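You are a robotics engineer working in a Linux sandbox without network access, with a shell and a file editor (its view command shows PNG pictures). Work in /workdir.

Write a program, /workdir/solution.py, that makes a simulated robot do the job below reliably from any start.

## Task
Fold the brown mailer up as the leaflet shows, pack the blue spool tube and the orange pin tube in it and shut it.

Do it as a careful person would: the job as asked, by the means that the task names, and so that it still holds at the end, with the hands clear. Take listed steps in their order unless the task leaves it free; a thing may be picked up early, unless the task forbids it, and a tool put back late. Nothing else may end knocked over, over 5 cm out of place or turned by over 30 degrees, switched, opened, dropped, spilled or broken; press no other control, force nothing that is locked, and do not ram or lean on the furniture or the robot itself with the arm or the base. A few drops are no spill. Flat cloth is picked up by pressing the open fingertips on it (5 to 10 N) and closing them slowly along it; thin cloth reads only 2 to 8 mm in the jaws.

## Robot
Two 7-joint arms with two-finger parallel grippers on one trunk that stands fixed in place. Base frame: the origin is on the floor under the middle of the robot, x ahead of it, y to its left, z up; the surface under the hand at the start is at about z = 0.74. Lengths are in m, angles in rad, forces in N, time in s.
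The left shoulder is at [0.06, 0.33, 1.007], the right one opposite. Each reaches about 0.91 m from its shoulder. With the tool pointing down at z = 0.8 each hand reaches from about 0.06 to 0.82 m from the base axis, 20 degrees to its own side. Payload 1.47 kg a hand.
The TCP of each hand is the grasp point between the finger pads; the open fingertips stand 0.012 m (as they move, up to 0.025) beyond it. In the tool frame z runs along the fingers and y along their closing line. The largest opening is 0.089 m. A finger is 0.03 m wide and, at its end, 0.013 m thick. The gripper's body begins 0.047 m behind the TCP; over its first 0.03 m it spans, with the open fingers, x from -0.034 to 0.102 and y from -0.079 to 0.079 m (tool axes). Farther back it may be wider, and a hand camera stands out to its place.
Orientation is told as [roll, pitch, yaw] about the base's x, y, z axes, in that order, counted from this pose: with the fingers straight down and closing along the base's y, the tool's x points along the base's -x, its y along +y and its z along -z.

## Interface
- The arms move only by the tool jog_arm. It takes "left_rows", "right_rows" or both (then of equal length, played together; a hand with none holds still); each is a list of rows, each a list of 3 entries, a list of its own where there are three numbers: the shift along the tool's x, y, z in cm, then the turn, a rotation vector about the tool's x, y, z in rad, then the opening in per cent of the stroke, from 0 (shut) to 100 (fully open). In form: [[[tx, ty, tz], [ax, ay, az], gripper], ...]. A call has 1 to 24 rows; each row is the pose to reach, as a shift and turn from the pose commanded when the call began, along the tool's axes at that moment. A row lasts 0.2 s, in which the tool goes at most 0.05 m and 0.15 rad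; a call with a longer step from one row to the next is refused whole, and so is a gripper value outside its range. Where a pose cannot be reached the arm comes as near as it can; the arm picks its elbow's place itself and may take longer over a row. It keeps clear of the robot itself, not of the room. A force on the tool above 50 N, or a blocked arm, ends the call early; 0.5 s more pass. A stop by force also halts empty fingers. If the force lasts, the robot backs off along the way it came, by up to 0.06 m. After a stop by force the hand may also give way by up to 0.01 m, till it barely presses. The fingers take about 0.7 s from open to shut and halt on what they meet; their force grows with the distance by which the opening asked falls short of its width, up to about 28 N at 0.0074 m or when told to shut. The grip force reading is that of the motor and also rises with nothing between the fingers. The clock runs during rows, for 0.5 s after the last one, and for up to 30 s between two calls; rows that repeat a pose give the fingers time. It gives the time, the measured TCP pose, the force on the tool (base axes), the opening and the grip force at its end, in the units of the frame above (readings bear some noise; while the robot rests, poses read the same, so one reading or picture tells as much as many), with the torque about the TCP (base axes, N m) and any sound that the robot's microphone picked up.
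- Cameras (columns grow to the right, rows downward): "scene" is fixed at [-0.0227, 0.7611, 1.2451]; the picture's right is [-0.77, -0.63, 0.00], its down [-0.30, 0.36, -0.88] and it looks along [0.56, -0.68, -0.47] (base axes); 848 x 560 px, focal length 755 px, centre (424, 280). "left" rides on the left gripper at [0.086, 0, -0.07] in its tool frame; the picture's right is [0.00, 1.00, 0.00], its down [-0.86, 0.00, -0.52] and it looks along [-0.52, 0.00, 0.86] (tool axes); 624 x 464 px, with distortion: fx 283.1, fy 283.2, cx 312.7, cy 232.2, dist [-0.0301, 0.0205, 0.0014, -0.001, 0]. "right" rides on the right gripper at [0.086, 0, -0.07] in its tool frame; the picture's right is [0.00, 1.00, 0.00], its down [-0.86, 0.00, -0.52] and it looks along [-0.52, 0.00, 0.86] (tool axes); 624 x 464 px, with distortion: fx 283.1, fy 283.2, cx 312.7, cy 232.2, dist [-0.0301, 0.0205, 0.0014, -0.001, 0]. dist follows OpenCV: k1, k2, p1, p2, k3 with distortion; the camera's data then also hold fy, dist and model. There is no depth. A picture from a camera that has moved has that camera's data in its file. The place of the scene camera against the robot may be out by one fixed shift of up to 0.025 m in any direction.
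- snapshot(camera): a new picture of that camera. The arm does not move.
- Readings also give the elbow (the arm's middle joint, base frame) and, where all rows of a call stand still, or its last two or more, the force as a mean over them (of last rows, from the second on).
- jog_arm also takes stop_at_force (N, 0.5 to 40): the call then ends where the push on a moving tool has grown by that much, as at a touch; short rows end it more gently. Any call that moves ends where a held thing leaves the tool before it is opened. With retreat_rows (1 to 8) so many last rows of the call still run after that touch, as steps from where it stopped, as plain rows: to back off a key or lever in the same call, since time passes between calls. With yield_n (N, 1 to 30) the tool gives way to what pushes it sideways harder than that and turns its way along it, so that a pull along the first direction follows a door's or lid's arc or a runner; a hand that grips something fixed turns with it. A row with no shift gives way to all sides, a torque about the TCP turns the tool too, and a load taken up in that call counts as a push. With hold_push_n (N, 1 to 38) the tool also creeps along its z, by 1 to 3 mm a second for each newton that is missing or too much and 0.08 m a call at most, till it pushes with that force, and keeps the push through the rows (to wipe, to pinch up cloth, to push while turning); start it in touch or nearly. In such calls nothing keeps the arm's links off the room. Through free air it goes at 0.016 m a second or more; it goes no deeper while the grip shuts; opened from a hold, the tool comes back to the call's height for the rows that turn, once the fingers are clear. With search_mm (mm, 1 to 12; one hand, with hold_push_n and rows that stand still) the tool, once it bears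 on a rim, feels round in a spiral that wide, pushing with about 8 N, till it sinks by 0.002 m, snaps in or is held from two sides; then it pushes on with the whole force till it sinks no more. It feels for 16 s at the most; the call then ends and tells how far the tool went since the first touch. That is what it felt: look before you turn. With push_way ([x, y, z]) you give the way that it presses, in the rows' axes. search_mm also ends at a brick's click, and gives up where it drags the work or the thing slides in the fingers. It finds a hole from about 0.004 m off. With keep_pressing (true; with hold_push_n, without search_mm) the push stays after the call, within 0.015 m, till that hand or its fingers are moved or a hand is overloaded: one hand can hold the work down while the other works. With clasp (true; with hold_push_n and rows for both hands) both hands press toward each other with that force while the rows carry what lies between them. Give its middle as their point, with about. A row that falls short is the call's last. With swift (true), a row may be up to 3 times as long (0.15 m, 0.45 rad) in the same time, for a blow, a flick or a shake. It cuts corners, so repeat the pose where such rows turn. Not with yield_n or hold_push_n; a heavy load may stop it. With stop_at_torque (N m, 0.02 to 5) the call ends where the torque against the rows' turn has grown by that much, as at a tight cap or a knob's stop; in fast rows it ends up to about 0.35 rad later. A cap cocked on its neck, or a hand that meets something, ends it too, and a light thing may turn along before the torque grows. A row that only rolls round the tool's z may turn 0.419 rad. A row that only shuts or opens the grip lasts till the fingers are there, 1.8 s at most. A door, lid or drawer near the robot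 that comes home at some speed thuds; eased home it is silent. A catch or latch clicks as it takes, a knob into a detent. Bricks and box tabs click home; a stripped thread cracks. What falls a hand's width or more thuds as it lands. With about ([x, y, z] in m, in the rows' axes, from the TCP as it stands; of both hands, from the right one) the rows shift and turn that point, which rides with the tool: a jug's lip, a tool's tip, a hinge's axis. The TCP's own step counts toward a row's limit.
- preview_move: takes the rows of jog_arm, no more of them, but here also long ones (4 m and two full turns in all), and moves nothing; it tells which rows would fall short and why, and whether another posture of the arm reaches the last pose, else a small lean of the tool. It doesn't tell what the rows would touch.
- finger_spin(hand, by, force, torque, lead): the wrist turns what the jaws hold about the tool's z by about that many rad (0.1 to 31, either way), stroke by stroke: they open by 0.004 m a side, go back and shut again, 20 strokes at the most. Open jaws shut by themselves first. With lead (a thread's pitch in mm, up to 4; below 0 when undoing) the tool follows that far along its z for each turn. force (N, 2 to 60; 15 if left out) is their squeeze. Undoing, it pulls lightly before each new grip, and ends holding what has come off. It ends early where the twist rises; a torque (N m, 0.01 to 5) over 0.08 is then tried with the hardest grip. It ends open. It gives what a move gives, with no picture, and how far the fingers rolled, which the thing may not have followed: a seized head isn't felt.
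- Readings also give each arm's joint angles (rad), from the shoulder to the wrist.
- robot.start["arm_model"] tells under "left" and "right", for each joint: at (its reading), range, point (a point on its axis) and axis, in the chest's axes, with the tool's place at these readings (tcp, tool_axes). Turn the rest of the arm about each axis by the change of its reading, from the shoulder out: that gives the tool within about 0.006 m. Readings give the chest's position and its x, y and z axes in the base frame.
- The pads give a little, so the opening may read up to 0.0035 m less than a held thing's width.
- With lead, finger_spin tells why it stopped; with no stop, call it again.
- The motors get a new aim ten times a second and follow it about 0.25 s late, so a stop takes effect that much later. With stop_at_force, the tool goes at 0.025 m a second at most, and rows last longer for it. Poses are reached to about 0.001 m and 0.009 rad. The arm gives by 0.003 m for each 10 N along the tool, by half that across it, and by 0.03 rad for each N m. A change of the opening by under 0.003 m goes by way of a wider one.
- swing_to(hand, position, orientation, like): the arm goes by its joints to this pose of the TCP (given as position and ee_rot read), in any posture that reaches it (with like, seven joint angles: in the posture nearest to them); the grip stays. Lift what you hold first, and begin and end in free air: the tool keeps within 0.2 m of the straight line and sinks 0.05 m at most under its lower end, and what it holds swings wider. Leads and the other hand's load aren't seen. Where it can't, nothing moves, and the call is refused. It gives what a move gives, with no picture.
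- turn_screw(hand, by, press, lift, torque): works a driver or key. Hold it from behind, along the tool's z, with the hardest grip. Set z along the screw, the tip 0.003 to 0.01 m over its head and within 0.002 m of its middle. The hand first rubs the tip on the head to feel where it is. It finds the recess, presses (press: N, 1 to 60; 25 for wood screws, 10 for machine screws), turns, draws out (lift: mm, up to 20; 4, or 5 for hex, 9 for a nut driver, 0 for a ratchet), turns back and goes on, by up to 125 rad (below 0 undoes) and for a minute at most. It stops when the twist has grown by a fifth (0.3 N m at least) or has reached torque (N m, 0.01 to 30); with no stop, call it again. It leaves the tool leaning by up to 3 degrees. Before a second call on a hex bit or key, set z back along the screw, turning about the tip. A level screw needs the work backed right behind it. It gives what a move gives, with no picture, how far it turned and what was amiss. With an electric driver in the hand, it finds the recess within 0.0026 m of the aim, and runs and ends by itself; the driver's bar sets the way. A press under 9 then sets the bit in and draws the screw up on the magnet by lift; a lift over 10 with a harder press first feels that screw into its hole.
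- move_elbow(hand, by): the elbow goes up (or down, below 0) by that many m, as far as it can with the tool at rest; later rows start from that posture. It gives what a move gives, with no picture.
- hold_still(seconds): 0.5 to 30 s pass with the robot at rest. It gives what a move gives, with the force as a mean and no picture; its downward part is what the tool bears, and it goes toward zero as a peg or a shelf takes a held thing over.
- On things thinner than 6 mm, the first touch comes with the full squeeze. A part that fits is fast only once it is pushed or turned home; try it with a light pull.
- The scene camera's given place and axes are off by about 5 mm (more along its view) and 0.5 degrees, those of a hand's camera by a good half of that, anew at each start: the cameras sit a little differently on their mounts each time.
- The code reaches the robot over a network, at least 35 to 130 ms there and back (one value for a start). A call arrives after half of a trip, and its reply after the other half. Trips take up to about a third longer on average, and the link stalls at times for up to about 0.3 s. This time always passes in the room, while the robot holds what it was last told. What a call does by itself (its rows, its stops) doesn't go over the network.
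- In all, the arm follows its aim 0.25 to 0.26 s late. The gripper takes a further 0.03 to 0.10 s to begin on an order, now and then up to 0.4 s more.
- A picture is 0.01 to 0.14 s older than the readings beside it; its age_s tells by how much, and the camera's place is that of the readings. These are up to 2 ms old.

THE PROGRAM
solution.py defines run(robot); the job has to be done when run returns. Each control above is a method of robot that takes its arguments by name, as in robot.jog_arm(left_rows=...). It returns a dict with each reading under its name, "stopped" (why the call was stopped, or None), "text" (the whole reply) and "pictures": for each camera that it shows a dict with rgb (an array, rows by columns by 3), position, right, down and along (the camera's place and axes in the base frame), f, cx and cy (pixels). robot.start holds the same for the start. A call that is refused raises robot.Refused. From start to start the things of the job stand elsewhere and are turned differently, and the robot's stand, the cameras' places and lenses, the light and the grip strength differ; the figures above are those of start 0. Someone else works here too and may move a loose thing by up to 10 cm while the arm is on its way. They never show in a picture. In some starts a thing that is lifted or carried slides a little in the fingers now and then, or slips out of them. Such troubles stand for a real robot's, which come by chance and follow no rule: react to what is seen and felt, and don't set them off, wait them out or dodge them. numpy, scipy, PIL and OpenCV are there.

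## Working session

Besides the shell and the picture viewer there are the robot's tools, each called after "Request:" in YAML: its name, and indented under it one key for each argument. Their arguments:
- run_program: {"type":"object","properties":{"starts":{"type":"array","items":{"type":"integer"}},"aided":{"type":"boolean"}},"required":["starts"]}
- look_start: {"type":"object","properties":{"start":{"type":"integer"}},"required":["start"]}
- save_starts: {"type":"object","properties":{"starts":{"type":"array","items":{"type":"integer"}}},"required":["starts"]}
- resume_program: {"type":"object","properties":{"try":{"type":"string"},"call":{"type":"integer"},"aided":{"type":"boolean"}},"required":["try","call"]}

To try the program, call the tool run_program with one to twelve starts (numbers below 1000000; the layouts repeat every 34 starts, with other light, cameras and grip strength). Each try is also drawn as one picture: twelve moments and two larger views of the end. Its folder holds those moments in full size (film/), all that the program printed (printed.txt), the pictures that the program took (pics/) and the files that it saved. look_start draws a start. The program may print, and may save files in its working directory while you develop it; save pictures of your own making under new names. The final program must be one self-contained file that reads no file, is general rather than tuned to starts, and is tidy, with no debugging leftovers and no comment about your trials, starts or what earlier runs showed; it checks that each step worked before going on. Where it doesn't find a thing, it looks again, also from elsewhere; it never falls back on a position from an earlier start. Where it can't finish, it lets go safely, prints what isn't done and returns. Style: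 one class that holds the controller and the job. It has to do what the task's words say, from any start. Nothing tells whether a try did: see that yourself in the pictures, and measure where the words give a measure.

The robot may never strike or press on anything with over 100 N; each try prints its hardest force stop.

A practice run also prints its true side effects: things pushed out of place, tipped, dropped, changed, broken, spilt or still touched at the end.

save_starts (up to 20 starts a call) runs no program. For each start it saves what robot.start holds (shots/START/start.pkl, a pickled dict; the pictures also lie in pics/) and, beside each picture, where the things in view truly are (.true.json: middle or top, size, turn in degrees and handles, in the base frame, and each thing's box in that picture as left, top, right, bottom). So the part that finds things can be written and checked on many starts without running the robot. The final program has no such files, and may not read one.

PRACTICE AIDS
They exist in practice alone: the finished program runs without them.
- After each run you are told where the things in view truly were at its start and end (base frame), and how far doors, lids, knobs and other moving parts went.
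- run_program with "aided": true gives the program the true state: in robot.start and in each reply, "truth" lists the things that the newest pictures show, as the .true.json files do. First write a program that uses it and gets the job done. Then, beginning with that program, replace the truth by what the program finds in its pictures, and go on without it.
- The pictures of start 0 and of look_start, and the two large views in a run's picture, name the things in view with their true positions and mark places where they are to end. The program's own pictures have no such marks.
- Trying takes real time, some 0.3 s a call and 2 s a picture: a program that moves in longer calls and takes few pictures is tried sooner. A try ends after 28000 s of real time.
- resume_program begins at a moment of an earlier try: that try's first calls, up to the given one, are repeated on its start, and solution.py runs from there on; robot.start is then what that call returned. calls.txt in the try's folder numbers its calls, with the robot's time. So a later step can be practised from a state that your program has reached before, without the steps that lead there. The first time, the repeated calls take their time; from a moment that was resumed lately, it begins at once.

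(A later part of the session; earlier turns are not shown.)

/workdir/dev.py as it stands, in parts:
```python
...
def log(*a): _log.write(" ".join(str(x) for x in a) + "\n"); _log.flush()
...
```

Request:
run_program:
  starts: [25,0,22,18,33,29]
  aided: true

```text
start 25: the program ran to its end; ended at 690 s after 363 calls; force stops 0; side effects: none; picture: runs/044_start25/film.png
truly, at the start (base frame, m): brown mailer middle [0.514, -0.014, 0.741], turned -81.0 degrees; blue spool tube middle [0.513, 0.349, 0.753], turned -176.0 degrees; brown mailer inside top [0.518, -0.013, 0.743], turned -81.0 degrees; orange pin tube middle [0.488, -0.274, 0.753], turned 28.0 degrees; brown mailer left inner wall middle [0.485, 0.166, 0.741], turned to -0.0 degrees (shut 90.0, open 0.0); brown mailer left wall top middle [0.49, 0.135, 0.741], turned to -0.0 degrees (shut 90.0, open 0.0); brown mailer left back ear middle [0.576, 0.105, 0.741], turned to 0.0 degrees (shut 90.0, open 0.0); brown mailer left outer wall middle [0.495, 0.102, 0.741], turned to -0.0 degrees (shut 90.0, open 0.0); brown mailer left lid wing middle [0.657, 0.109, 0.741], turned to 0.0 degrees (shut 90.0, open 0.0); brown mailer right front ear middle [0.453, -0.133, 0.741], turned to -0.0 degrees (shut 90.0, open 0.0); brown mailer right wall top middle [0.539, -0.163, 0.741], turned to -0.0 degrees (shut 90.0, open 0.0); brown mailer right outer wall middle [0.534, -0.131, 0.741], turned to -0.0 degrees (shut 90.0, open 0.0); brown mailer right inner wall middle [0.544, -0.195, 0.741], turned to -0.0 degrees (shut 90.0, open 0.0); brown mailer front wall middle [0.435, -0.027, 0.741], turned to 0.0 degrees (shut 90.0, open 0.0); brown mailer left front ear middle [0.419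, 0.079, 0.741], turned to -0.0 degrees (shut 90.0, open 0.0); brown mailer back wall middle [0.595, -0.001, 0.741], turned to -0.0 degrees (shut 90.0, open 0.0)
truly, at the end (base frame, m): brown mailer middle [0.492, 0.022, 0.741], turned -89.0 degrees; blue spool tube middle [0.505, 0.022, 0.756], turned 91.0 degrees; orange pin tube middle [0.471, 0.023, 0.756], turned 91.0 degrees; brown mailer left wall top middle [0.491, 0.107, 0.8], turned to 91.3 degrees (shut 90.0, open 0.0); brown mailer right wall top middle [0.493, -0.063, 0.8], turned to 93.1 degrees (shut 90.0, open 0.0); brown mailer left lid wing middle [0.487, 0.099, 0.794], turned to 90.9 degrees (shut 90.0, open 0.0); brown mailer right lid wing middle [0.489, -0.054, 0.794], turned to 91.6 degrees (shut 90.0, open 0.0); brown mailer left outer wall middle [0.49, 0.111, 0.771], turned to 89.5 degrees (shut 90.0, open 0.0); brown mailer right outer wall middle [0.493, -0.066, 0.771], turned to 89.6 degrees (shut 90.0, open 0.0); brown mailer left inner wall middle [0.491, 0.104, 0.772], turned to 88.0 degrees (shut 90.0, open 0.0); brown mailer right inner wall middle [0.493, -0.059, 0.771], turned to 86.2 degrees (shut 90.0, open 0.0); brown mailer lid middle [0.494, 0.022, 0.815], turned to 72.1 degrees (shut 90.0, open 0.0); brown mailer tuck flap middle [0.445, 0.021, 0.803], turned to 103.8 degrees (shut 90.0, open 0.0); brown mailer back wall middle [0.543, 0.023, 0.771], turned to 91.3 degrees (shut 90.0, open 0.0); brown mailer front wall middle [0.441, 0.021, 0.771], turned to 91.1 degrees (shut 90.0, open 0.0); leaflet middle [0.876, -0.017, 0.873], turned -89.0 degrees
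truly, parts that move: brown mailer left inner wall turns from 90 (shut) to 0 (open) degrees: -0 at the start, -0 to 109.3 on the way, 88 at the end; brown mailer left wall top turns from 90 (shut) to 0 (open) degrees: -0 at the start, -0 to 98.3 on the way, 91.3 at the end; brown mailer left back ear turns from 90 (shut) to 0 (open) degrees: 0 at the start, -36.6 to 149 on the way, 89.5 at the end; brown mailer left outer wall turns from 90 (shut) to 0 (open) degrees: -0 at the start, -0 to 90.4 on the way, 89.5 at the end; brown mailer left lid wing turns from 90 (shut) to 0 (open) degrees: 0 at the start, 0 to 156.1 on the way, 90.9 at the end; brown mailer right front ear turns from 90 (shut) to 0 (open) degrees: -0 at the start, -1.4 to 157.6 on the way, 89.4 at the end; brown mailer right wall top turns from 90 (shut) to 0 (open) degrees: -0 at the start, -0.4 to 99.2 on the way, 93.1 at the end; brown mailer right outer wall turns from 90 (shut) to 0 (open) degrees: -0 at the start, -0 to 90.4 on the way, 89.6 at the end
The mailer is folded, packed and shut.

start 0: the program ran to its end; ended at 251 s after 181 calls; force stops 11, the hardest at 50 N; side effects: none; picture: runs/044_start0/film.png
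truly, at the start (base frame, m): brown mailer middle [0.44, 0.126, 0.742], turned -102.0 degrees; blue spool tube middle [0.382, 0.394, 0.753], turned 134.0 degrees; brown mailer inside top [0.444, 0.125, 0.743], turned -102.0 degrees; orange pin tube middle [0.481, -0.125, 0.753], turned 177.0 degrees; brown mailer left inner wall middle [0.478, 0.305, 0.742], turned to 0.1 degrees (shut 90.0, open 0.0); brown mailer left wall top middle [0.471, 0.273, 0.742], turned to -0.2 degrees (shut 90.0, open 0.0); brown mailer right inner wall middle [0.403, -0.053, 0.742], turned to 0.1 degrees (shut 90.0, open 0.0); brown mailer left outer wall middle [0.464, 0.241, 0.742], turned to -0.4 degrees (shut 90.0, open 0.0); brown mailer right wall top middle [0.409, -0.022, 0.742], turned to 0.1 degrees (shut 90.0, open 0.0); brown mailer right back ear middle [0.496, 0.004, 0.742], turned to 0.8 degrees (shut 90.0, open 0.0); brown mailer right outer wall middle [0.416, 0.01, 0.741], turned to 0.4 degrees (shut 90.0, open 0.0); brown mailer left front ear middle [0.384, 0.247, 0.742], turned to -0.0 degrees (shut 90.0, open 0.0); brown mailer left back ear middle [0.54, 0.215, 0.742], turned to -0.0 degrees (shut 90.0, open 0.0); brown mailer right lid wing middle [0.577, -0.004, 0.742], turned to 0.5 degrees (shut 90.0, open 0.0); brown mailer right front ear middle [0.34, 0.037, 0.742], turned to 0.6 degrees (shut 90.0, open 0.0); brown mailer back wall middle [0.52, 0.109, 0.742], turned to -0.0 degrees (shut 90.0, open 0.0)
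truly, at the end (base frame, m): brown mailer middle [0.388, 0.048, 0.742], turned -90.0 degrees; blue spool tube middle [0.396, 0.425, 0.753], turned 180.0 degrees; brown mailer inside top [0.392, 0.048, 0.743], turned -90.0 degrees; orange pin tube middle [0.666, -0.24, 0.753], turned 179.0 degrees; brown mailer left back ear middle [0.469, 0.155, 0.742], turned to 0.1 degrees (shut 90.0, open 0.0); brown mailer right back ear middle [0.467, -0.06, 0.742], turned to 0.0 degrees (shut 90.0, open 0.0); brown mailer left outer wall middle [0.389, 0.166, 0.742], turned to -0.0 degrees (shut 90.0, open 0.0); brown mailer right outer wall middle [0.388, -0.07, 0.742], turned to -0.0 degrees (shut 90.0, open 0.0); brown mailer left lid wing middle [0.55, 0.146, 0.743], turned to -0.0 degrees (shut 90.0, open 0.0); brown mailer right lid wing middle [0.549, -0.051, 0.743], turned to 0.4 degrees (shut 90.0, open 0.0); brown mailer left wall top middle [0.389, 0.199, 0.742], turned to -0.1 degrees (shut 90.0, open 0.0); brown mailer right wall top middle [0.388, -0.103, 0.742], turned to -0.1 degrees (shut 90.0, open 0.0); brown mailer back wall middle [0.47, 0.047, 0.742], turned to 0.3 degrees (shut 90.0, open 0.0); brown mailer left inner wall middle [0.389, 0.231, 0.742], turned to 0.2 degrees (shut 90.0, open 0.0); brown mailer right inner wall middle [0.388, -0.135, 0.742], turned to 0.2 degrees (shut 90.0, open 0.0); brown mailer lid middle [0.549, 0.047, 0.743], turned to 0.7 degrees (shut 90.0, open 0.0)
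truly, parts that move: brown mailer left inner wall turns from 90 (shut) to 0 (open) degrees: 0.1 at the start, 0.1 to 0.3 on the way, 0.2 at the end; brown mailer left wall top turns from 90 (shut) to 0 (open) degrees: -0.2 at the start, -0.3 to 0.4 on the way, -0.1 at the end; brown mailer right inner wall turns from 90 (shut) to 0 (open) degrees: 0.1 at the start, 0 to 0.2 on the way, 0.2 at the end; brown mailer left outer wall turns from 90 (shut) to 0 (open) degrees: -0.4 at the start, -0.6 to 0.5 on the way, -0 at the end; brown mailer right wall top turns from 90 (shut) to 0 (open) degrees: 0.1 at the start, -0.1 to 0.4 on the way, -0.1 at the end; brown mailer right back ear turns from 90 (shut) to 0 (open) degrees: 0.8 at the start, -0.3 to 0.8 on the way, 0 at the end; brown mailer right outer wall turns from 90 (shut) to 0 (open) degrees: 0.4 at the start, -0.2 to 0.5 on the way, -0 at the end; brown mailer left front ear turns from 90 (shut) to 0 (open) degrees: -0 at the start, -0 to 0.1 on the way, 0.1 at the end
Stopped: the blank does not slide into place. Not done: lay out the blank, raise the front and back walls, lock the left wall, lock the right wall, pack the blue spool tube, pack the orange pin tube, fold the right wing, fold the left wing and the flap, shut the lid.

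start 22: the program ran to its end; ended at 231 s after 175 calls; force stops 11, the hardest at 50 N; side effects: none; picture: runs/044_start22/film.png
truly, at the start (base frame, m): brown mailer middle [0.474, 0.183, 0.742], turned -119.0 degrees; blue spool tube middle [0.413, 0.409, 0.753], turned -59.0 degrees; brown mailer inside top [0.477, 0.181, 0.744], turned -119.0 degrees; orange pin tube middle [0.483, -0.335, 0.753], turned -20.0 degrees; brown mailer right back ear middle [0.491, 0.051, 0.742], turned to 0.9 degrees (shut 90.0, open 0.0); brown mailer right lid wing middle [0.566, 0.019, 0.742], turned to 0.6 degrees (shut 90.0, open 0.0); brown mailer right inner wall middle [0.385, 0.023, 0.742], turned to 0.1 degrees (shut 90.0, open 0.0); brown mailer right wall top middle [0.4, 0.051, 0.742], turned to 0.1 degrees (shut 90.0, open 0.0); brown mailer right outer wall middle [0.416, 0.08, 0.742], turned to 0.7 degrees (shut 90.0, open 0.0); brown mailer back wall middle [0.545, 0.144, 0.742], turned to -0.0 degrees (shut 90.0, open 0.0); brown mailer lid middle [0.614, 0.105, 0.743], turned to 0.2 degrees (shut 90.0, open 0.0); brown mailer right front ear middle [0.352, 0.128, 0.742], turned to 0.8 degrees (shut 90.0, open 0.0); brown mailer tuck flap middle [0.68, 0.069, 0.744], turned to 1.7 degrees (shut 90.0, open 0.0); brown mailer front wall middle [0.403, 0.222, 0.742], turned to -0.0 degrees (shut 90.0, open 0.0); leaflet middle [0.782, 0.045, 0.873], turned -101.0 degrees; brown mailer left front ear middle [0.456, 0.316, 0.743], turned to -0.0 degrees (shut 90.0, open 0.0)
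truly, at the end (base frame, m): brown mailer middle [0.412, 0.07, 0.742], turned -92.0 degrees; blue spool tube middle [0.43, 0.484, 0.753], turned 0.0 degrees; brown mailer inside top [0.416, 0.07, 0.743], turned -92.0 degrees; orange pin tube middle [0.485, -0.346, 0.753], turned 0.0 degrees; brown mailer left outer wall middle [0.416, 0.188, 0.742], turned to 0.0 degrees (shut 90.0, open 0.0); brown mailer right outer wall middle [0.408, -0.048, 0.742], turned to 0.1 degrees (shut 90.0, open 0.0); brown mailer left wall top middle [0.417, 0.221, 0.742], turned to -0.1 degrees (shut 90.0, open 0.0); brown mailer right wall top middle [0.407, -0.081, 0.742], turned to -0.1 degrees (shut 90.0, open 0.0); brown mailer left inner wall middle [0.418, 0.253, 0.742], turned to 0.2 degrees (shut 90.0, open 0.0); brown mailer right inner wall middle [0.406, -0.113, 0.742], turned to 0.2 degrees (shut 90.0, open 0.0); brown mailer left back ear middle [0.495, 0.175, 0.742], turned to 0.5 degrees (shut 90.0, open 0.0); brown mailer right back ear middle [0.488, -0.04, 0.742], turned to 0.3 degrees (shut 90.0, open 0.0); brown mailer left front ear middle [0.336, 0.18, 0.742], turned to 0.3 degrees (shut 90.0, open 0.0); brown mailer right front ear middle [0.329, -0.035, 0.742], turned to 0.3 degrees (shut 90.0, open 0.0); brown mailer back wall middle [0.493, 0.067, 0.742], turned to 0.4 degrees (shut 90.0, open 0.0); brown mailer front wall middle [0.331, 0.073, 0.742], turned to 0.3 degrees (shut 90.0, open 0.0)
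truly, parts that move: brown mailer right back ear turns from 90 (shut) to 0 (open) degrees: 0.9 at the start, -0.3 to 1.2 on the way, 0.3 at the end; brown mailer right lid wing turns from 90 (shut) to 0 (open) degrees: 0.6 at the start, 0.6 to 0.9 on the way, 0.7 at the end; brown mailer right inner wall turns from 90 (shut) to 0 (open) degrees: 0.1 at the start, -0.1 to 0.4 on the way, 0.2 at the end; brown mailer right wall top turns from 90 (shut) to 0 (open) degrees: 0.1 at the start, -0.4 to 1.1 on the way, -0.1 at the end; brown mailer right outer wall turns from 90 (shut) to 0 (open) degrees: 0.7 at the start, -0.2 to 0.9 on the way, 0.1 at the end; brown mailer back wall turns from 90 (shut) to 0 (open) degrees: -0 at the start, -0.1 to 0.5 on the way, 0.4 at the end; brown mailer lid turns from 90 (shut) to 0 (open) degrees: 0.2 at the start, 0.2 to 1.4 on the way, 0.5 at the end; brown mailer right front ear turns from 90 (shut) to 0 (open) degrees: 0.8 at the start, 0.3 to 0.9 on the way, 0.3 at the end
Stopped: the blank does not slide into place. Not done: lay out the blank, raise the front and back walls, lock the left wall, lock the right wall, pack the blue spool tube, pack the orange pin tube, fold the right wing, fold the left wing and the flap, shut the lid.

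start 18: the program ran to its end; ended at 781 s after 402 calls; force stops 0; side effects: none; picture: runs/044_start18/film.png
truly, at the start (base frame, m): brown mailer middle [0.524, -0.006, 0.741], turned -11.0 degrees; blue spool tube middle [0.476, 0.33, 0.753], turned -106.0 degrees; brown mailer inside top [0.525, -0.002, 0.743], turned -11.0 degrees; orange pin tube middle [0.413, -0.321, 0.753], turned -159.0 degrees; brown mailer left lid wing middle [0.457, 0.17, 0.741], turned to 0.0 degrees (shut 90.0, open 0.0); brown mailer tuck flap middle [0.568, 0.226, 0.741], turned to -0.0 degrees (shut 90.0, open 0.0); brown mailer lid middle [0.554, 0.152, 0.741], turned to -0.0 degrees (shut 90.0, open 0.0); brown mailer left back ear middle [0.433, 0.092, 0.741], turned to 0.0 degrees (shut 90.0, open 0.0); brown mailer back wall middle [0.539, 0.074, 0.741], turned to -0.0 degrees (shut 90.0, open 0.0); brown mailer right front ear middle [0.615, -0.104, 0.741], turned to -0.0 degrees (shut 90.0, open 0.0); brown mailer right lid wing middle [0.651, 0.134, 0.741], turned to 0.0 degrees (shut 90.0, open 0.0); brown mailer front wall middle [0.509, -0.085, 0.741], turned to 0.0 degrees (shut 90.0, open 0.0); brown mailer left outer wall middle [0.408, 0.016, 0.741], turned to -0.0 degrees (shut 90.0, open 0.0); brown mailer left wall top middle [0.376, 0.022, 0.741], turned to -0.0 degrees (shut 90.0, open 0.0); brown mailer left inner wall middle [0.344, 0.028, 0.741], turned to -0.0 degrees (shut 90.0, open 0.0); brown mailer right back ear middle [0.644, 0.052, 0.741], turned to 0.0 degrees (shut 90.0, open 0.0)
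truly, at the end (base frame, m): brown mailer middle [0.514, 0.017, 0.741], turned -100.0 degrees; blue spool tube middle [0.522, 0.017, 0.756], turned -96.0 degrees; brown mailer right lid wing middle [0.498, -0.058, 0.812], turned to 91.4 degrees (shut 90.0, open 0.0); brown mailer left lid wing middle [0.524, 0.092, 0.812], turned to 92.5 degrees (shut 90.0, open 0.0); brown mailer right wall top middle [0.5, -0.067, 0.8], turned to 92.2 degrees (shut 90.0, open 0.0); brown mailer left wall top middle [0.529, 0.101, 0.801], turned to 88.7 degrees (shut 90.0, open 0.0); brown mailer right outer wall middle [0.499, -0.07, 0.771], turned to 89.6 degrees (shut 90.0, open 0.0); brown mailer left outer wall middle [0.529, 0.104, 0.771], turned to 89.5 degrees (shut 90.0, open 0.0); brown mailer right inner wall middle [0.501, -0.063, 0.771], turned to 87.1 degrees (shut 90.0, open 0.0); brown mailer left inner wall middle [0.528, 0.097, 0.772], turned to 90.6 degrees (shut 90.0, open 0.0); brown mailer tuck flap middle [0.458, 0.026, 0.858], turned to 35.8 degrees (shut 90.0, open 0.0); brown mailer lid middle [0.524, 0.015, 0.829], turned to 53.3 degrees (shut 90.0, open 0.0); brown mailer front wall middle [0.463, 0.025, 0.771], turned to 89.7 degrees (shut 90.0, open 0.0); brown mailer back wall middle [0.564, 0.008, 0.771], turned to 91.3 degrees (shut 90.0, open 0.0); leaflet middle [0.874, -0.03, 0.873], turned -90.0 degrees
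truly, parts that move: brown mailer left lid wing turns from 90 (shut) to 0 (open) degrees: 0 at the start, 0 to 158.5 on the way, 92.5 at the end; brown mailer tuck flap turns from 90 (shut) to 0 (open) degrees: -0 at the start, -0.1 to 81.5 on the way, 35.8 at the end; brown mailer lid turns from 90 (shut) to 0 (open) degrees: -0 at the start, -0.8 to 86.6 on the way, 53.3 at the end; brown mailer left back ear turns from 90 (shut) to 0 (open) degrees: 0 at the start, -37.5 to 146.3 on the way, 89.5 at the end; brown mailer back wall turns from 90 (shut) to 0 (open) degrees: -0 at the start, -0.1 to 150.7 on the way, 91.3 at the end; brown mailer right front ear turns from 90 (shut) to 0 (open) degrees: -0 at the start, -1.8 to 159.4 on the way, 89.4 at the end; brown mailer right lid wing turns from 90 (shut) to 0 (open) degrees: 0 at the start, -0.8 to 157.6 on the way, 91.4 at the end; brown mailer front wall turns from 90 (shut) to 0 (open) degrees: 0 at the start, -0.2 to 135.3 on the way, 89.7 at the end
Stopped: the lid does not stay shut. Not done: shut the lid.

start 33: the program ran to its end; ended at 322 s after 159 calls; force stops 0; side effects: none; picture: runs/044_start33/film.png
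truly, at the start (base frame, m): brown mailer middle [0.605, 0.014, 0.741], turned -96.0 degrees; blue spool tube middle [0.789, 0.292, 0.753], turned -19.0 degrees; brown mailer inside top [0.609, 0.014, 0.743], turned -96.0 degrees; orange pin tube middle [0.718, -0.217, 0.753], turned 21.0 degrees; brown mailer right front ear middle [0.515, -0.084, 0.741], turned to -0.0 degrees (shut 90.0, open 0.0); brown mailer right inner wall middle [0.587, -0.167, 0.741], turned to -0.0 degrees (shut 90.0, open 0.0); brown mailer right wall top middle [0.59, -0.136, 0.741], turned to -0.0 degrees (shut 90.0, open 0.0); brown mailer right outer wall middle [0.594, -0.103, 0.741], turned to -0.0 degrees (shut 90.0, open 0.0); brown mailer front wall middle [0.525, 0.023, 0.741], turned to 0.0 degrees (shut 90.0, open 0.0); brown mailer right back ear middle [0.674, -0.101, 0.741], turned to 0.0 degrees (shut 90.0, open 0.0); brown mailer back wall middle [0.686, 0.006, 0.741], turned to -0.0 degrees (shut 90.0, open 0.0); brown mailer left front ear middle [0.537, 0.129, 0.741], turned to -0.0 degrees (shut 90.0, open 0.0)
truly, at the end (base frame, m): brown mailer middle [0.491, 0.033, 0.741], turned -86.0 degrees; blue spool tube middle [0.724, 0.295, 0.753], turned 0.0 degrees; brown mailer inside top [0.495, 0.033, 0.743], turned -86.0 degrees; orange pin tube middle [0.718, -0.217, 0.753], turned 21.0 degrees; brown mailer left lid wing middle [0.551, 0.135, 0.85], turned to 0.9 degrees (shut 90.0, open 0.0); brown mailer left inner wall middle [0.484, 0.143, 0.813], turned to 27.4 degrees (shut 90.0, open 0.0); brown mailer right lid wing middle [0.563, -0.061, 0.85], turned to 0.3 degrees (shut 90.0, open 0.0); brown mailer tuck flap middle [0.566, 0.038, 0.925],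 turned to 0.5 degrees (shut 90.0, open 0.0); brown mailer lid middle [0.557, 0.037, 0.85], turned to 0.9 degrees (shut 90.0, open 0.0); brown mailer left wall top middle [0.483, 0.161, 0.787], turned to 54.7 degrees (shut 90.0, open 0.0); brown mailer right front ear middle [0.441, -0.078, 0.769], turned to -0.3 degrees (shut 90.0, open 0.0); brown mailer front wall middle [0.435, 0.029, 0.77], turned to 79.4 degrees (shut 90.0, open 0.0); brown mailer left outer wall middle [0.485, 0.142, 0.763], turned to 46.0 degrees (shut 90.0, open 0.0); brown mailer left back ear middle [0.519, 0.12, 0.772], turned to 88.7 degrees (shut 90.0, open 0.0); brown mailer left front ear middle [0.452, 0.115, 0.773], turned to 91.4 degrees (shut 90.0, open 0.0); brown mailer right outer wall middle [0.499, -0.085, 0.742], turned to 0.4 degrees (shut 90.0, open 0.0)
truly, parts that move: brown mailer right front ear turns from 90 (shut) to 0 (open) degrees: -0 at the start, -0.4 to -0 on the way, -0.3 at the end; brown mailer right inner wall turns from 90 (shut) to 0 (open) degrees: -0 at the start, -0 to 1.1 on the way, 1.1 at the end; brown mailer right wall top turns from 90 (shut) to 0 (open) degrees: -0 at the start, -0.4 to 1.4 on the way, 1.1 at the end; brown mailer right outer wall turns from 90 (shut) to 0 (open) degrees: -0 at the start, -0.1 to 2.8 on the way, 0.4 at the end; brown mailer front wall turns from 90 (shut) to 0 (open) degrees: 0 at the start, 0 to 134.4 on the way, 79.4 at the end; brown mailer right back ear turns from 90 (shut) to 0 (open) degrees: 0 at the start, -33.3 to 0.2 on the way, -14.6 at the end; brown mailer back wall turns from 90 (shut) to 0 (open) degrees: -0 at the start, -0 to 149.7 on the way, 82 at the end; brown mailer left front ear turns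 from 90 (shut) to 0 (open) degrees: -0 at the start, -0.3 to 160 on the way, 91.4 at the end
Stopped: the left wall does not lock. Not done: lock the left wall, lock the right wall, pack the blue spool tube, pack the orange pin tube, fold the right wing, fold the left wing and the flap, shut the lid.

start 29: the program ran to its end; ended at 469 s after 242 calls; force stops 0; side effects: none; picture: runs/044_start29/film.png
truly, at the start (base frame, m): brown mailer middle [0.626, 0.236, 0.742], turned -102.0 degrees; blue spool tube middle [0.531, 0.398, 0.753], turned -97.0 degrees; brown mailer inside top [0.63, 0.236, 0.743], turned -102.0 degrees; orange pin tube middle [0.65, -0.179, 0.753], turned -54.0 degrees; brown mailer front wall middle [0.547, 0.253, 0.742], turned to -0.0 degrees (shut 90.0, open 0.0); brown mailer left front ear middle [0.57, 0.358, 0.742], turned to 0.5 degrees (shut 90.0, open 0.0); brown mailer right front ear middle [0.526, 0.147, 0.742], turned to 0.1 degrees (shut 90.0, open 0.0); brown mailer left outer wall middle [0.65, 0.352, 0.742], turned to 0.1 degrees (shut 90.0, open 0.0); brown mailer left wall top middle [0.656, 0.384, 0.742], turned to 0.2 degrees (shut 90.0, open 0.0); brown mailer right inner wall middle [0.589, 0.057, 0.742], turned to 0.1 degrees (shut 90.0, open 0.0); brown mailer right outer wall middle [0.602, 0.121, 0.742], turned to -0.1 degrees (shut 90.0, open 0.0); brown mailer left inner wall middle [0.663, 0.415, 0.742], turned to 0.2 degrees (shut 90.0, open 0.0); brown mailer right wall top middle [0.595, 0.089, 0.742], turned to 0.1 degrees (shut 90.0, open 0.0); brown mailer back wall middle [0.705, 0.22, 0.742], turned to -0.0 degrees (shut 90.0, open 0.0); brown mailer left back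 ear middle [0.725, 0.325, 0.742], turned to 0.1 degrees (shut 90.0, open 0.0); brown mailer right back ear middle [0.682, 0.115, 0.742], turned to 0.1 degrees (shut 90.0, open 0.0)
truly, at the end (base frame, m): brown mailer middle [0.498, 0.039, 0.741], turned -86.0 degrees; blue spool tube middle [0.533, 0.51, 0.753], turned 0.0 degrees; brown mailer inside top [0.502, 0.039, 0.743], turned -86.0 degrees; orange pin tube middle [0.708, -0.181, 0.753], turned -49.0 degrees; brown mailer tuck flap middle [0.55, 0.042, 0.926], turned to 0.1 degrees (shut 90.0, open 0.0); brown mailer left lid wing middle [0.543, 0.14, 0.851], turned to 0.4 degrees (shut 90.0, open 0.0); brown mailer right lid wing middle [0.556, -0.056, 0.851], turned to 0.0 degrees (shut 90.0, open 0.0); brown mailer left wall top middle [0.493, 0.124, 0.8], turned to 93.4 degrees (shut 90.0, open 0.0); brown mailer right inner wall middle [0.505, -0.071, 0.813], turned to 26.9 degrees (shut 90.0, open 0.0); brown mailer lid middle [0.55, 0.042, 0.85], turned to -1.1 degrees (shut 90.0, open 0.0); brown mailer right wall top middle [0.506, -0.09, 0.787], turned to 56.4 degrees (shut 90.0, open 0.0); brown mailer left inner wall middle [0.493, 0.12, 0.771], turned to 85.9 degrees (shut 90.0, open 0.0); brown mailer left outer wall middle [0.493, 0.127, 0.771], turned to 89.5 degrees (shut 90.0, open 0.0); brown mailer front wall middle [0.447, 0.035, 0.771], turned to 89.6 degrees (shut 90.0, open 0.0); brown mailer left back ear middle [0.521, 0.125, 0.769], turned to 89.4 degrees (shut 90.0, open 0.0); brown mailer right outer wall middle [0.505, -0.07, 0.763], turned to 45.7 degrees (shut 90.0, open 0.0)
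truly, parts that move: brown mailer front wall turns from 90 (shut) to 0 (open) degrees: -0 at the start, -0 to 136.7 on the way, 89.6 at the end; brown mailer left front ear turns from 90 (shut) to 0 (open) degrees: 0.5 at the start, -4 to 156.1 on the way, 89.4 at the end; brown mailer right front ear turns from 90 (shut) to 0 (open) degrees: 0.1 at the start, -4 to 160.3 on the way, 91.5 at the end; brown mailer left outer wall turns from 90 (shut) to 0 (open) degrees: 0.1 at the start, -0.1 to 90.4 on the way, 89.5 at the end; brown mailer left wall top turns from 90 (shut) to 0 (open) degrees: 0.2 at the start, 0.2 to 98.4 on the way, 93.4 at the end; brown mailer right inner wall turns from 90 (shut) to 0 (open) degrees: 0.1 at the start, 0.1 to 57.7 on the way, 26.9 at the end; brown mailer right outer wall turns from 90 (shut) to 0 (open) degrees: -0.1 at the start, -0.1 to 90.5 on the way, 45.7 at the end; brown mailer left inner wall turns from 90 (shut) to 0 (open) degrees: 0.2 at the start, 0.1 to 108.3 on the way, 85.9 at the end
Stopped: the right wall does not lock. Not done: lock the right wall, pack the blue spool tube, pack the orange pin tube, fold the right wing, fold the left wing and the flap, shut the lid.
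```

```bash
cd /workdir; cat > sl.sh <<'EOF'
#!/bin/bash
# short log: sl.sh run [t0 [t1]]
awk -v a=${2:-0} -v b=${3:-99999} '{t=-1; if($1==">")t=$NF; else if($1=="track"||$1=="survey")t=$2; else if($1=="tube")t=$3; else if($1~/^[0-9]+$/)t=$1; if(t>=0)T=t+0; if(T>=a&&T<=b&&$1!="=="&&$1!="SETBACK")print}' runs/$1/log.txt | sed -e 's/; the commanded pose is now.*//; s/the force on the tool passed its limit at//; s/(the readings are.*//; s/  track//; s/ sh0/ /; s/\['"'"'//' | awk '/^>/{printf "\n%s",$0;next}/^ +[0-9]+ [a-z_]+:/{printf "\n  %s",$0;next}{printf " |%s",$0}END{print ""}' | sed 's/  */ /g' | cut -c1-${W:-230}
EOF
chmod +x sl.sh; ./sl.sh 044_start25 140; tail -1 runs/044_start25/log.txt
```

```text
 | 144 (-36.5 422.3 2.6) err(-0.5 1.3 -0.4) .95 fw=80 bw=45
> fold_back l 144 | 183 (-37.5 422.0 2.8) err(-1.5 1.0 -0.2) .64 fw=74? lbe=-0/-16 rbe=-0/-16
> hold_front l 183 | 198 (-37.8 423.8 3.2) err(-0.8 0.8 0.2) .81 bw=86 lbe=-0/-16 rbe=-0/-16 | 203 (-41.6 445.4 -0.1) err(-1.6 1.4 -0.1) .82 bw=85 lbe=-0/-16 rbe=-0/-16
> crease_back_ear l 203 | 225 (-41.0 445.6 -0.3) err(-1.0 0.6 0.7) .93 bw=84 lbe=61 rbe=-0/-16
> press_back_ear l 225 | 243 (-40.8 445.9 -0.3) err(-0.8 0.9 -0.3) .94 bw=76 lbe=85 rbe=-0/-16
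> square_back l 243 | 251 (-40.9 445.9 -0.3) err(-0.9 0.9 -0.3) .94 lbe=85 rbe=-0/-16
> fold_front_ear l 251 | 271 (-41.1 446.0 -0.3) err(-1.1 1.0 -0.3) .94 lbe=84 rbe=-0/-16
> lift_side l 271 | 286 (-40.7 445.1 0.2) err(-0.7 1.1 0.2) .93 bw=86 lbe=86? lo=46? rbe=-0/-16
> roll_side l 286
 308 roll_side:1316 lF(-4 -1 14) g9.7 rF(0 -0 6) g2.8 heard: click | 317 (-41.2 445.2 0.2) err(-1.2 1.2 0.2) .91 bw=86 lbe=86? lt=90/93 li=90/86 rbe=-0/-16 | 327 (-39.0 443.4 -0.3) err(-1.0 1.4 -0.3) .91 bw=86? lt=90/93 li=90/86 r
> hold_front r 327 | 338 (-38.3 446.1 -0.2) err(-1.3 1.1 -0.2) .91 bw=86 lt=90/93 li=90/86 rbe=-0/-16
> crease_back_ear r 338 | 361 (-38.1 446.7 -0.2) err(-1.1 0.7 -0.2) .97 lt=90/93 li=90/86 rbe=59/66
> press_back_ear r 361 | 378 (-38.5 446.8 -0.2) err(-1.5 0.8 -0.2) .97 lt=90/93 li=90/87 rbe=94
> fold_front_ear r 378 | 400 (-38.4 446.5 -0.2) err(-1.4 0.5 -0.2) .97 lt=90/93 li=90/87 rfe=78/90 rbe=94
> lift_side r 400 | 420 (-37.8 446.5 -0.4) err(-0.8 1.5 -0.4) .97 lt=90/93 li=90/87 rfe=78/90 rbe=93? ro=48?
> roll_side r 420
 440 roll_side:1316 lF(-1 1 7) g3.3 rF(4 -2 14) g9.5 heard: click | 450 (-38.5 445.9 -0.4) err(-1.5 0.9 0.6) .95 lt=90/93 li=90/87 rfe=76? rbe=93? rt=90/94 ri=90/85 | 464 (-21.8 488.3 0.1) err(-0.8 1.3 0.1) .98 lt=90/93 li=90/87 r
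> pack l 464 | tube blue 470 l (-426 515 90 0) err(-0.7 -0.9 0.2 -0.0) | tube blue 472 l (-425 516 -90 0) err(-0.5 -0.4 0.3 -0.0) | 481 (-21.7 488.2 0.1) err(-0.7 1.2 0.1) .98 lt=90/93 rt=90/94 ri=90/85
 489 set_down:1042 lF(1 2 -1) g25.4 rF(0 0 0) g0.0 stopped in row 1 (left hand): the force on the tool changed by as much as was asked; the commanded pose now lies on the row's line, as far along as the tool got stopped in row 1 (
> pack r 499 | tube oran 503 r (344 491 91 0) err(-0.3 1.3 1.0 -0.0) | tube oran 504 r (344 491 91 0) err(-0.3 1.4 0.8 -0.0) | 511 (-21.7 488.1 0.1) err(-0.7 1.1 0.1) .98 li=90/87 rt=90/94 ri=90/86 | 526 (-21.5 488.1 0.2) err(-0.5
> hold_front r 530 | 540 (-21.8 488.1 0.3) err(-0.8 1.1 0.3) .98 li=90/87 rt=90/94 ri=90/86
> fold_wing r 540 | 567 (-21.2 489.2 0.5) err(-1.2 1.2 0.5) .98 li=90/87 rt=90/94 ri=90/86 | 577 (-21.2 489.3 0.5) err(-1.2 1.3 0.5) .98 li=90/87 rt=90/94 ri=90/86
> hold_front l 577 | 588 (-21.9 490.3 0.8) err(-0.9 1.3 -0.2) .97 li=90/87 rt=90/94 ri=90/86
> fold_wing l 588 | 614 (-21.9 491.0 0.6) err(-0.9 1.0 -0.4) .97 li=90/87 rt=90/93 ri=90/86
> crease_flap l 614 | 634 (-22.6 491.4 0.6) err(-1.6 0.4 -0.4) .96 tuck=38? li=90/87 ro=92/90 rt=90/93 ri=90/86 | 646 (-22.0 491.5 0.8) err(-1.0 0.5 -0.2) .98 tuck=38 li=90/87 rt=90/93 ri=90/86
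> tuck_in l 646
 674 tuck_in:1426 lF(-0 -0 0) g40.1 rF(2 -0 1) g0.0 stopped in row 8 (left hand): the held thing left the tool | 689 (-23.1 492.7 1.1) err(-1.1 0.7 0.1) .91 fw=88/91 lid=86/72 tuck=90/104 rt=90/93 ri=90/86 |PRINT The mailer is fol
== end t=689 real=1652
```

```bash
cd /workdir; sed -i "s#-e 's/; the commanded#-e 's/ [lr][ti]=90\\\\/\\\\(8[5-9]\\\\|9[0-5]\\\\)//g; s/ [lr]be=-0\\\\/-1[0-9]//g; s/; the commanded#" sl.sh; W=300 ./sl.sh 044_start25 480 530 | tail -3;  ./sl.sh 044_start18 200; echo; ./sl.sh 044_start33 120; echo; ./sl.sh 044_start29
```

```text
 489 set_down:1042 lF(1 2 -1) g25.4 rF(0 0 0) g0.0 stopped in row 1 (left hand): the force on the tool changed by as much as was asked; the commanded pose now lies on the row's line, as far along as the tool got stopped in row 1 (left hand): the force on the tool changed by as much as was asked; the
> pack r 499 | tube oran 503 r (344 491 91 0) err(-0.3 1.3 1.0 -0.0) | tube oran 504 r (344 491 91 0) err(-0.3 1.4 0.8 -0.0) | 511 (-21.7 488.1 0.1) err(-0.7 1.1 0.1) .98 | 526 (-21.5 488.1 0.2) err(-0.5 1.1 0.2) .98 | tube oran 530 r (-23 467 181 3) err(-1.0 1.2 0.8 -0.0) 
> hold_front r 530
 | 212 (-35.9 382.6 2.6) err(-0.9 -0.4 -0.4) .69 fw=71?
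> hold_front l 212 | 228 (-36.7 383.1 2.5) err(-1.7 -0.9 -0.5) .82 bw=89/86 lid=0/4 | 235 (-40.0 445.1 0.1) err(-1.0 -0.9 0.1) .84 bw=88/86 lid=0/4 rbe=0/-16
> crease_back_ear l 235 | 257 (-40.5 446.0 -0.0) err(-1.5 0.0 -0.0) .92 bw=86 lbe=62/59
> press_back_ear l 257 | 275 (-40.3 446.1 0.1) err(-1.3 0.1 0.1) .93 bw=79 lid=0/3 lbe=86?
> square_back l 275 | 283 (-40.5 446.2 -0.1) err(-1.5 0.2 -0.1) .94 lbe=86
> fold_front_ear l 283 | 303 (-40.6 446.2 -0.1) err(-1.6 0.2 -0.1) .94 lbe=85
> lift_side l 303 | 319 (-40.0 444.9 0.4) err(-1.0 -0.1 0.4) .94 lbe=85? lo=46?
> roll_side l 319
 340 roll_side:1316 lF(-5 -5 21) g9.6 rF(1 0 6) g2.9 heard: click | 349 (-40.1 444.7 0.4) err(-1.1 -0.3 0.4) .93 lbe=85? | 358 (-39.3 444.4 0.4) err(-1.3 -0.6 0.4) .91
> hold_front r 358 | 369 (-38.1 446.0 0.3) err(-1.1 -0.0 0.3) .89 lid=0/3
> crease_back_ear r 369 | 392 (-38.2 447.2 0.4) err(-1.2 -0.8 0.4) .95 rbe=57/66
> press_back_ear r 392 | 410 (-38.3 447.4 0.3) err(-1.3 -0.6 0.3) .95 bw=93 lid=0/3 rbe=94
> fold_front_ear r 410 | 432 (-38.2 447.3 0.3) err(-1.2 -0.7 0.3) .95 bw=93 lid=0/3 rfe=80/91 rbe=94
> lift_side r 432 | 450 (-38.7 447.4 0.4) err(-2.7 -0.6 0.4) tilt2 .84 rfe=79/91 rbe=95? ro=51?
> roll_side r 450
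 472 roll_side:1316 lF(-3 1 6) g3.4 rF(10 -6 24) g9.4 heard: click | 481 (-37.9 446.0 0.4) err(-1.9 -0.0 0.4) .94 rfe=80? rbe=95? | 495 (-20.5 489.0 0.0) err(-1.5 -0.0 0.0) .98
> pack l 495 | tube blue 500 l (-425 475 90 0) err(-1.1 -1.6 -0.4 -0.0) | tube blue 501 l (-424 476 90 0) err(-0.4 -1.2 0.1 -0.0) | 510 (-20.5 488.9 -0.1) err(-1.5 -0.1 -0.1) .94
 518 set_down:1042 lF(0 -0 -2) g25.6 rF(-0 0 -1) g0.0 stopped in row 1 (left hand): the force on the tool changed by as much as was asked; the commanded pose now lies on the row's line, as far along as the tool got stopped in row 
> pack r 527 | tube oran 531 r (344 410 90 0) err(-1.4 -0.7 0.4 -0.0) | tube oran 532 r (344 410 90 0) err(-1.1 -0.6 0.5 -0.0) | 539 (-20.7 491.6 -0.1) err(-0.7 -0.4 -0.1) .98 | 554 (-20.8 491.6 -0.1) err(-0.8 -0.4 -0.1) .98 | tub
> hold_front r 558 | 568 (-21.3 491.4 -0.2) err(-1.3 -0.6 -0.2) .93
> fold_wing r 568 | 594 (-21.6 492.2 -0.0) err(-1.6 -0.8 -0.0) .92 | 604 (-21.5 492.1 -0.0) err(-1.5 0.1 -0.0) .98
> hold_front l 604 | 614 (-23.0 492.9 -0.1) err(-1.0 -0.1 -0.1) .97
> fold_wing l 614 | 640 (-23.0 493.1 -0.2) err(-1.0 0.1 -0.2) .96
> crease_flap l 640 | 660 (-22.9 493.9 -0.2) err(-0.9 -0.1 -0.2) .97 lid=1/4 tuck=38 | 669 (-22.7 493.9 -0.2) err(-1.7 -0.1 -0.2) .98 tuck=38
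> tuck_in l 669 | 720 (-19.3 507.1 -6.5) err(-1.3 0.1 0.5) .98 lid=52 tuck=34
> tuck_in l 720 | 774 (-17.9 514.0 -9.3) err(-0.9 -0.0 0.7) .98 lid=53 tuck=35 |PRINT Stopped: the lid does not stay shut. Not done: shut the lid.

 | 132 (-37.1 489.7 1.6) err(-0.1 -0.3 -0.4) .98 fw=79 bw=45
> fold_back l 132 | 171 (-38.3 487.3 2.3) err(-0.3 -0.7 0.3) .61 fw=74? lbe=0/-15
> hold_front l 171 | 188 (-38.6 488.1 2.5) err(-0.6 0.1 0.5) .80 bw=86
> crease_back_ear l 188 | 211 (-36.4 488.7 2.5) err(0.6 0.7 0.5) tilt3 .90 fw=90/93 bw=88/86 lbe=65
> press_back_ear l 211 | 228 (-38.6 489.6 2.4) err(-0.6 -0.4 0.4) .92 bw=78
> square_back l 228 | 238 (-39.1 489.7 2.5) err(-0.1 -0.3 0.5) .93
> fold_front_ear l 238 | 259 (-38.5 489.9 2.5) err(-0.5 -0.1 0.5) .93 bw=86
> lift_side l 259 | 275 (-38.0 488.0 2.4) err(0.0 0.0 0.4) .93 bw=85 lbe=87? lo=46?
> roll_side l 275
 290 roll_side:1313 lF(-1 0 0) g26.8 rF(0 0 1) g3.1 stopped in row 6 (left hand): the held thing left the tool | 297 (-38.7 487.8 2.7) err(-0.7 -0.2 -0.3) .94 bw=85 lbe=87? lo=51? lt=41/54 li=43/27
> roll_side l 297
 310 roll_side:1312 lF(-0 -2 3) g46.9 rF(0 0 -0) g3.1 stopped in row 9 (left hand): the held thing left the tool | 315 (-34.6 489.3 2.0) err(-0.6 0.3 0.0) .95 bw=83 lbe=87? lo=46? lt=47/55 li=37/28 |PRINT Stopped: the left wall do

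 | survey 15 (-237.3 625.5 -11.7) err(-1.3 -0.5 0.3) .97 | tube blue 15 lrslrs (-400 531 -7 0) err(-1.7 0.5 -0.4 -0.0) | tube oran 15 lrslrs (177 649 35 0) err(-1.7 -0.8 -1.2 -0.0) | edge 447.5 sides [-670. 535.] home [-40. 487.5 
> park l 15 | tube blue 21 l (-401 532 -7 0) err(-3.0 1.0 -0.4 -0.0) | tube blue 22 l (-402 532 173 0) err(-4.1 1.2 -0.4 -0.0) | tube blue 37 l (-512 532 90 0) err(-1.6 -1.3 -0.1 -0.0) 
> park l 37 | tube oran 42 r (180 651 36 0) err(0.6 0.9 -0.3 -0.0) | tube oran 44 r (179 651 216 0) err(0.2 1.0 -0.0 -0.0) 
 46 pick:1027 lF(-0 0 1) g50.0 rF(1 0 1) g54.5 stopped in row 1 (right hand): the force on the tool changed by as much as was asked; the commanded pose now lies on the row's line, as far along as the tool got stopped in row 1 (rig
> lay_out l 52 | 66 (-239.9 509.1 -12.2) err(-0.9 -0.9 -0.2) .96
> lay_out l 66 | 79 (-110.4 496.2 1.0) err(-1.4 0.2 -0.0) .97
> lay_out l 79 | 90 (-40.2 490.5 0.7) err(-1.2 -0.5 -0.3) .96 | 98 (-39.9 490.7 0.7) err(-0.9 -0.3 -0.3) .98
> crease_back l 101 | 131 (-38.0 492.5 0.9) err(-1.0 -0.5 -0.1) .98 bw=45
> fold_front l 131 | 155 (-37.1 496.1 2.0) err(-1.1 0.1 -0.0) .97 fw=81 bw=45
> fold_back l 155 | 196 (-38.2 494.0 2.7) err(-1.2 -0.0 -0.3) .70 fw=77? lbe=0/-14
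> hold_front l 196 | 211 (-37.1 496.6 2.8) err(-1.1 0.6 -0.2) .85 bw=86 rbe=0/-14
> crease_back_ear l 211 | 234 (-37.0 496.6 2.8) err(-1.0 0.6 -0.2) .96 bw=85 lbe=61 rbe=0/-14
> press_back_ear l 234 | 251 (-37.0 496.9 2.9) err(-1.0 0.9 -0.1) .97 bw=76 lbe=86 rbe=0/-14
> square_back l 251 | 261 (-36.8 496.8 2.9) err(-0.8 0.8 -0.1) .97 lbe=86 rbe=0/-14
> fold_front_ear l 261 | 280 (-36.6 496.7 2.8) err(-0.6 0.7 -0.2) .97 bw=87 lbe=86 rbe=0/-14
> lift_side l 280 | 295 (-36.1 495.5 2.6) err(-1.1 0.5 -0.4) .97 bw=85 lbe=86? lo=47? rbe=0/-14
> roll_side l 295
 317 roll_side:1316 lF(-5 -2 16) g9.5 rF(1 0 6) g2.8 heard: click | 326 (-37.5 495.3 2.7) err(-0.5 0.3 -0.3) .95 bw=86 lbe=85? rbe=0/-14 | 335 (-35.6 494.0 2.6) err(-0.6 0.0 -0.4) .93 bw=86?
> hold_front r 335 | 347 (-35.5 495.6 2.3) err(-1.5 0.6 -0.7) .92 bw=86
> crease_back_ear r 347 | 369 (-35.0 496.2 2.4) err(-1.0 0.2 -0.6) tilt1 .97 bw=93 rbe=61/66
> press_back_ear r 369 | 386 (-34.9 496.8 2.3) err(-0.9 0.8 0.3) .98 rbe=94
> fold_front_ear r 386 | 408 (-34.7 496.7 2.4) err(-0.7 0.7 0.4) .98 rbe=94
> lift_side r 408 | 426 (-35.1 496.6 2.7) err(-1.1 0.6 -0.3) .96 rbe=93? ro=48?
> roll_side r 426
 440 roll_side:1313 lF(-1 -2 2) g2.7 rF(1 0 -0) g26.5 stopped in row 6 (right hand): the held thing left the tool | 445 (-35.6 497.0 2.6) err(-1.6 -0.0 -0.4) .98 lo=87 rbe=93? ro=51 rt=47/56 ri=35/27
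> roll_side r 445
 457 roll_side:1312 lF(0 2 -2) g3.3 rF(0 -1 5) g47.1 stopped in row 9 (right hand): the held thing left the tool | 462 (-39.9 498.3 3.4) err(-0.9 0.3 -0.6) .97 lo=87/90 rbe=93? ro=45? rt=48/56 ri=39/27 |PRINT Stopped: the right wa
```

```bash
cd /workdir; W=170 ./sl.sh 044_start0 0 135; W=170 ./sl.sh 044_start22 0 120
```

```text
 | survey 20 (-124.1 453.6 -11.9) err(0.9 -1.4 0.1) .93 | tube blue 20 lrslrs (-395 380 44 0) err(-0.8 -2.3 0.5 -0.0) | tube oran 20 lrslrs (124 480 -95 0) err(-0.9 -1.5 
> park l 20 | tube blue 26 l (-395 379 44 0) err(-1.4 -3.2 0.3 -0.0) | tube blue 27 l (-395 378 46 0) err(-0.9 -4.4 1.6 -0.0) | tube blue 42 l (-424 393 90 0) err(0.8 -3.
> park l 42 | tube oran 46 r (126 477 87 0) err(0.6 -4.7 0.3 -0.0) | tube oran 47 r (126 476 88 0) err(1.2 -5.8 -0.1 -0.0) | tube oran 63 r (241 662 90 0) err(0.9 -4.0 0.
> lay_out l 63 | 75 (-102.2 409.4 0.8) err(0.8 -1.6 -0.2) .92
> lay_out l 75
 86 drag:951 lF(-1 -1 -0) g0.0 rF(-1 0 0) g0.0 stopped in row 5 (left hand): 50 N | 92 (-103.7 394.1 0.5) err(0.3 -0.9 0.5) .91
> lay_out l 92
 100 drag:950 lF(-4 -9 38) g0.0 rF(0 1 5) g0.0 
 102 drag:951 lF(1 -1 0) g0.0 rF(1 -1 2) g0.0 stopped in row 3 (left hand): 50 N | 108 (-101.5 395.4 0.3) err(0.5 -1.6 0.3) .91
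> lay_out l 108
 116 drag:950 lF(0 -0 1) g0.0 rF(1 0 -0) g0.0 stopped in row 5 (left hand): 50 N | 122 (-102.3 396.3 0.3) err(0.7 -1.7 0.3) .91
> lay_out l 122
 130 drag:950 lF(-1 -1 4) g0.0 rF(-0 0 -0) g0.0 stopped in row 5 (right hand): 50 N 
 | survey 16 (-183.8 482.9 -29.4) err(-0.8 0.9 0.6) tilt1 .92 | tube blue 16 lrslrs (-411 413 211 0) err(-1.9 0.5 -0.4 -0.0) | tube oran 16 lrslrs (334 486 68 0) err(-0.7
> park l 16 | tube blue 22 l (-411 413 31 0) err(-2.1 -0.3 -0.1 -0.0) | tube blue 23 l (-410 413 31 0) err(-1.4 -0.4 0.3 -0.0) | tube blue 37 l (-484 429 90 0) err(-0.0 -
> park l 37 | tube oran 40 r (335 483 71 0) err(-0.4 0.3 0.7 -0.0) | tube oran 42 r (337 483 74 0) err(2.2 -0.1 4.0 -0.0) | tube oran 55 r (346 485 90 0) err(-0.1 -0.5 0.
> lay_out l 55 | 68 (-161.7 434.2 -14.5) err(-0.7 1.2 0.5) .93
> lay_out l 68
 77 drag:950 lF(0 -0 1) g0.0 rF(2 -1 3) g0.2 stopped in row 5 (right hand): 50 N | 84 (-150.7 436.0 -11.5) err(-0.7 1.0 0.5) .89
> lay_out l 84
 91 drag:950 lF(0 0 2) g0.0 rF(0 -0 0) g0.2 stopped in row 5 (right hand): 50 N | 97 (-147.0 437.4 -10.5) err(-1.0 1.4 0.5) .89
> lay_out l 97
 104 drag:950 lF(-0 0 -1) g0.0 rF(-0 -0 -0) g0.2 stopped in row 5 (left hand): 50 N | 112 (-147.9 438.5 -10.5) err(-0.9 1.5 0.5) .89
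> lay_out l 112
 119 drag:950 lF(-1 -2 13) g0.0 rF(7 -5 28) g0.2 
 120 drag:951 lF(1 -2 9) g0.0 rF(0 -1 -1) g0.2 stopped in row 5 (left hand): 50 N 
```

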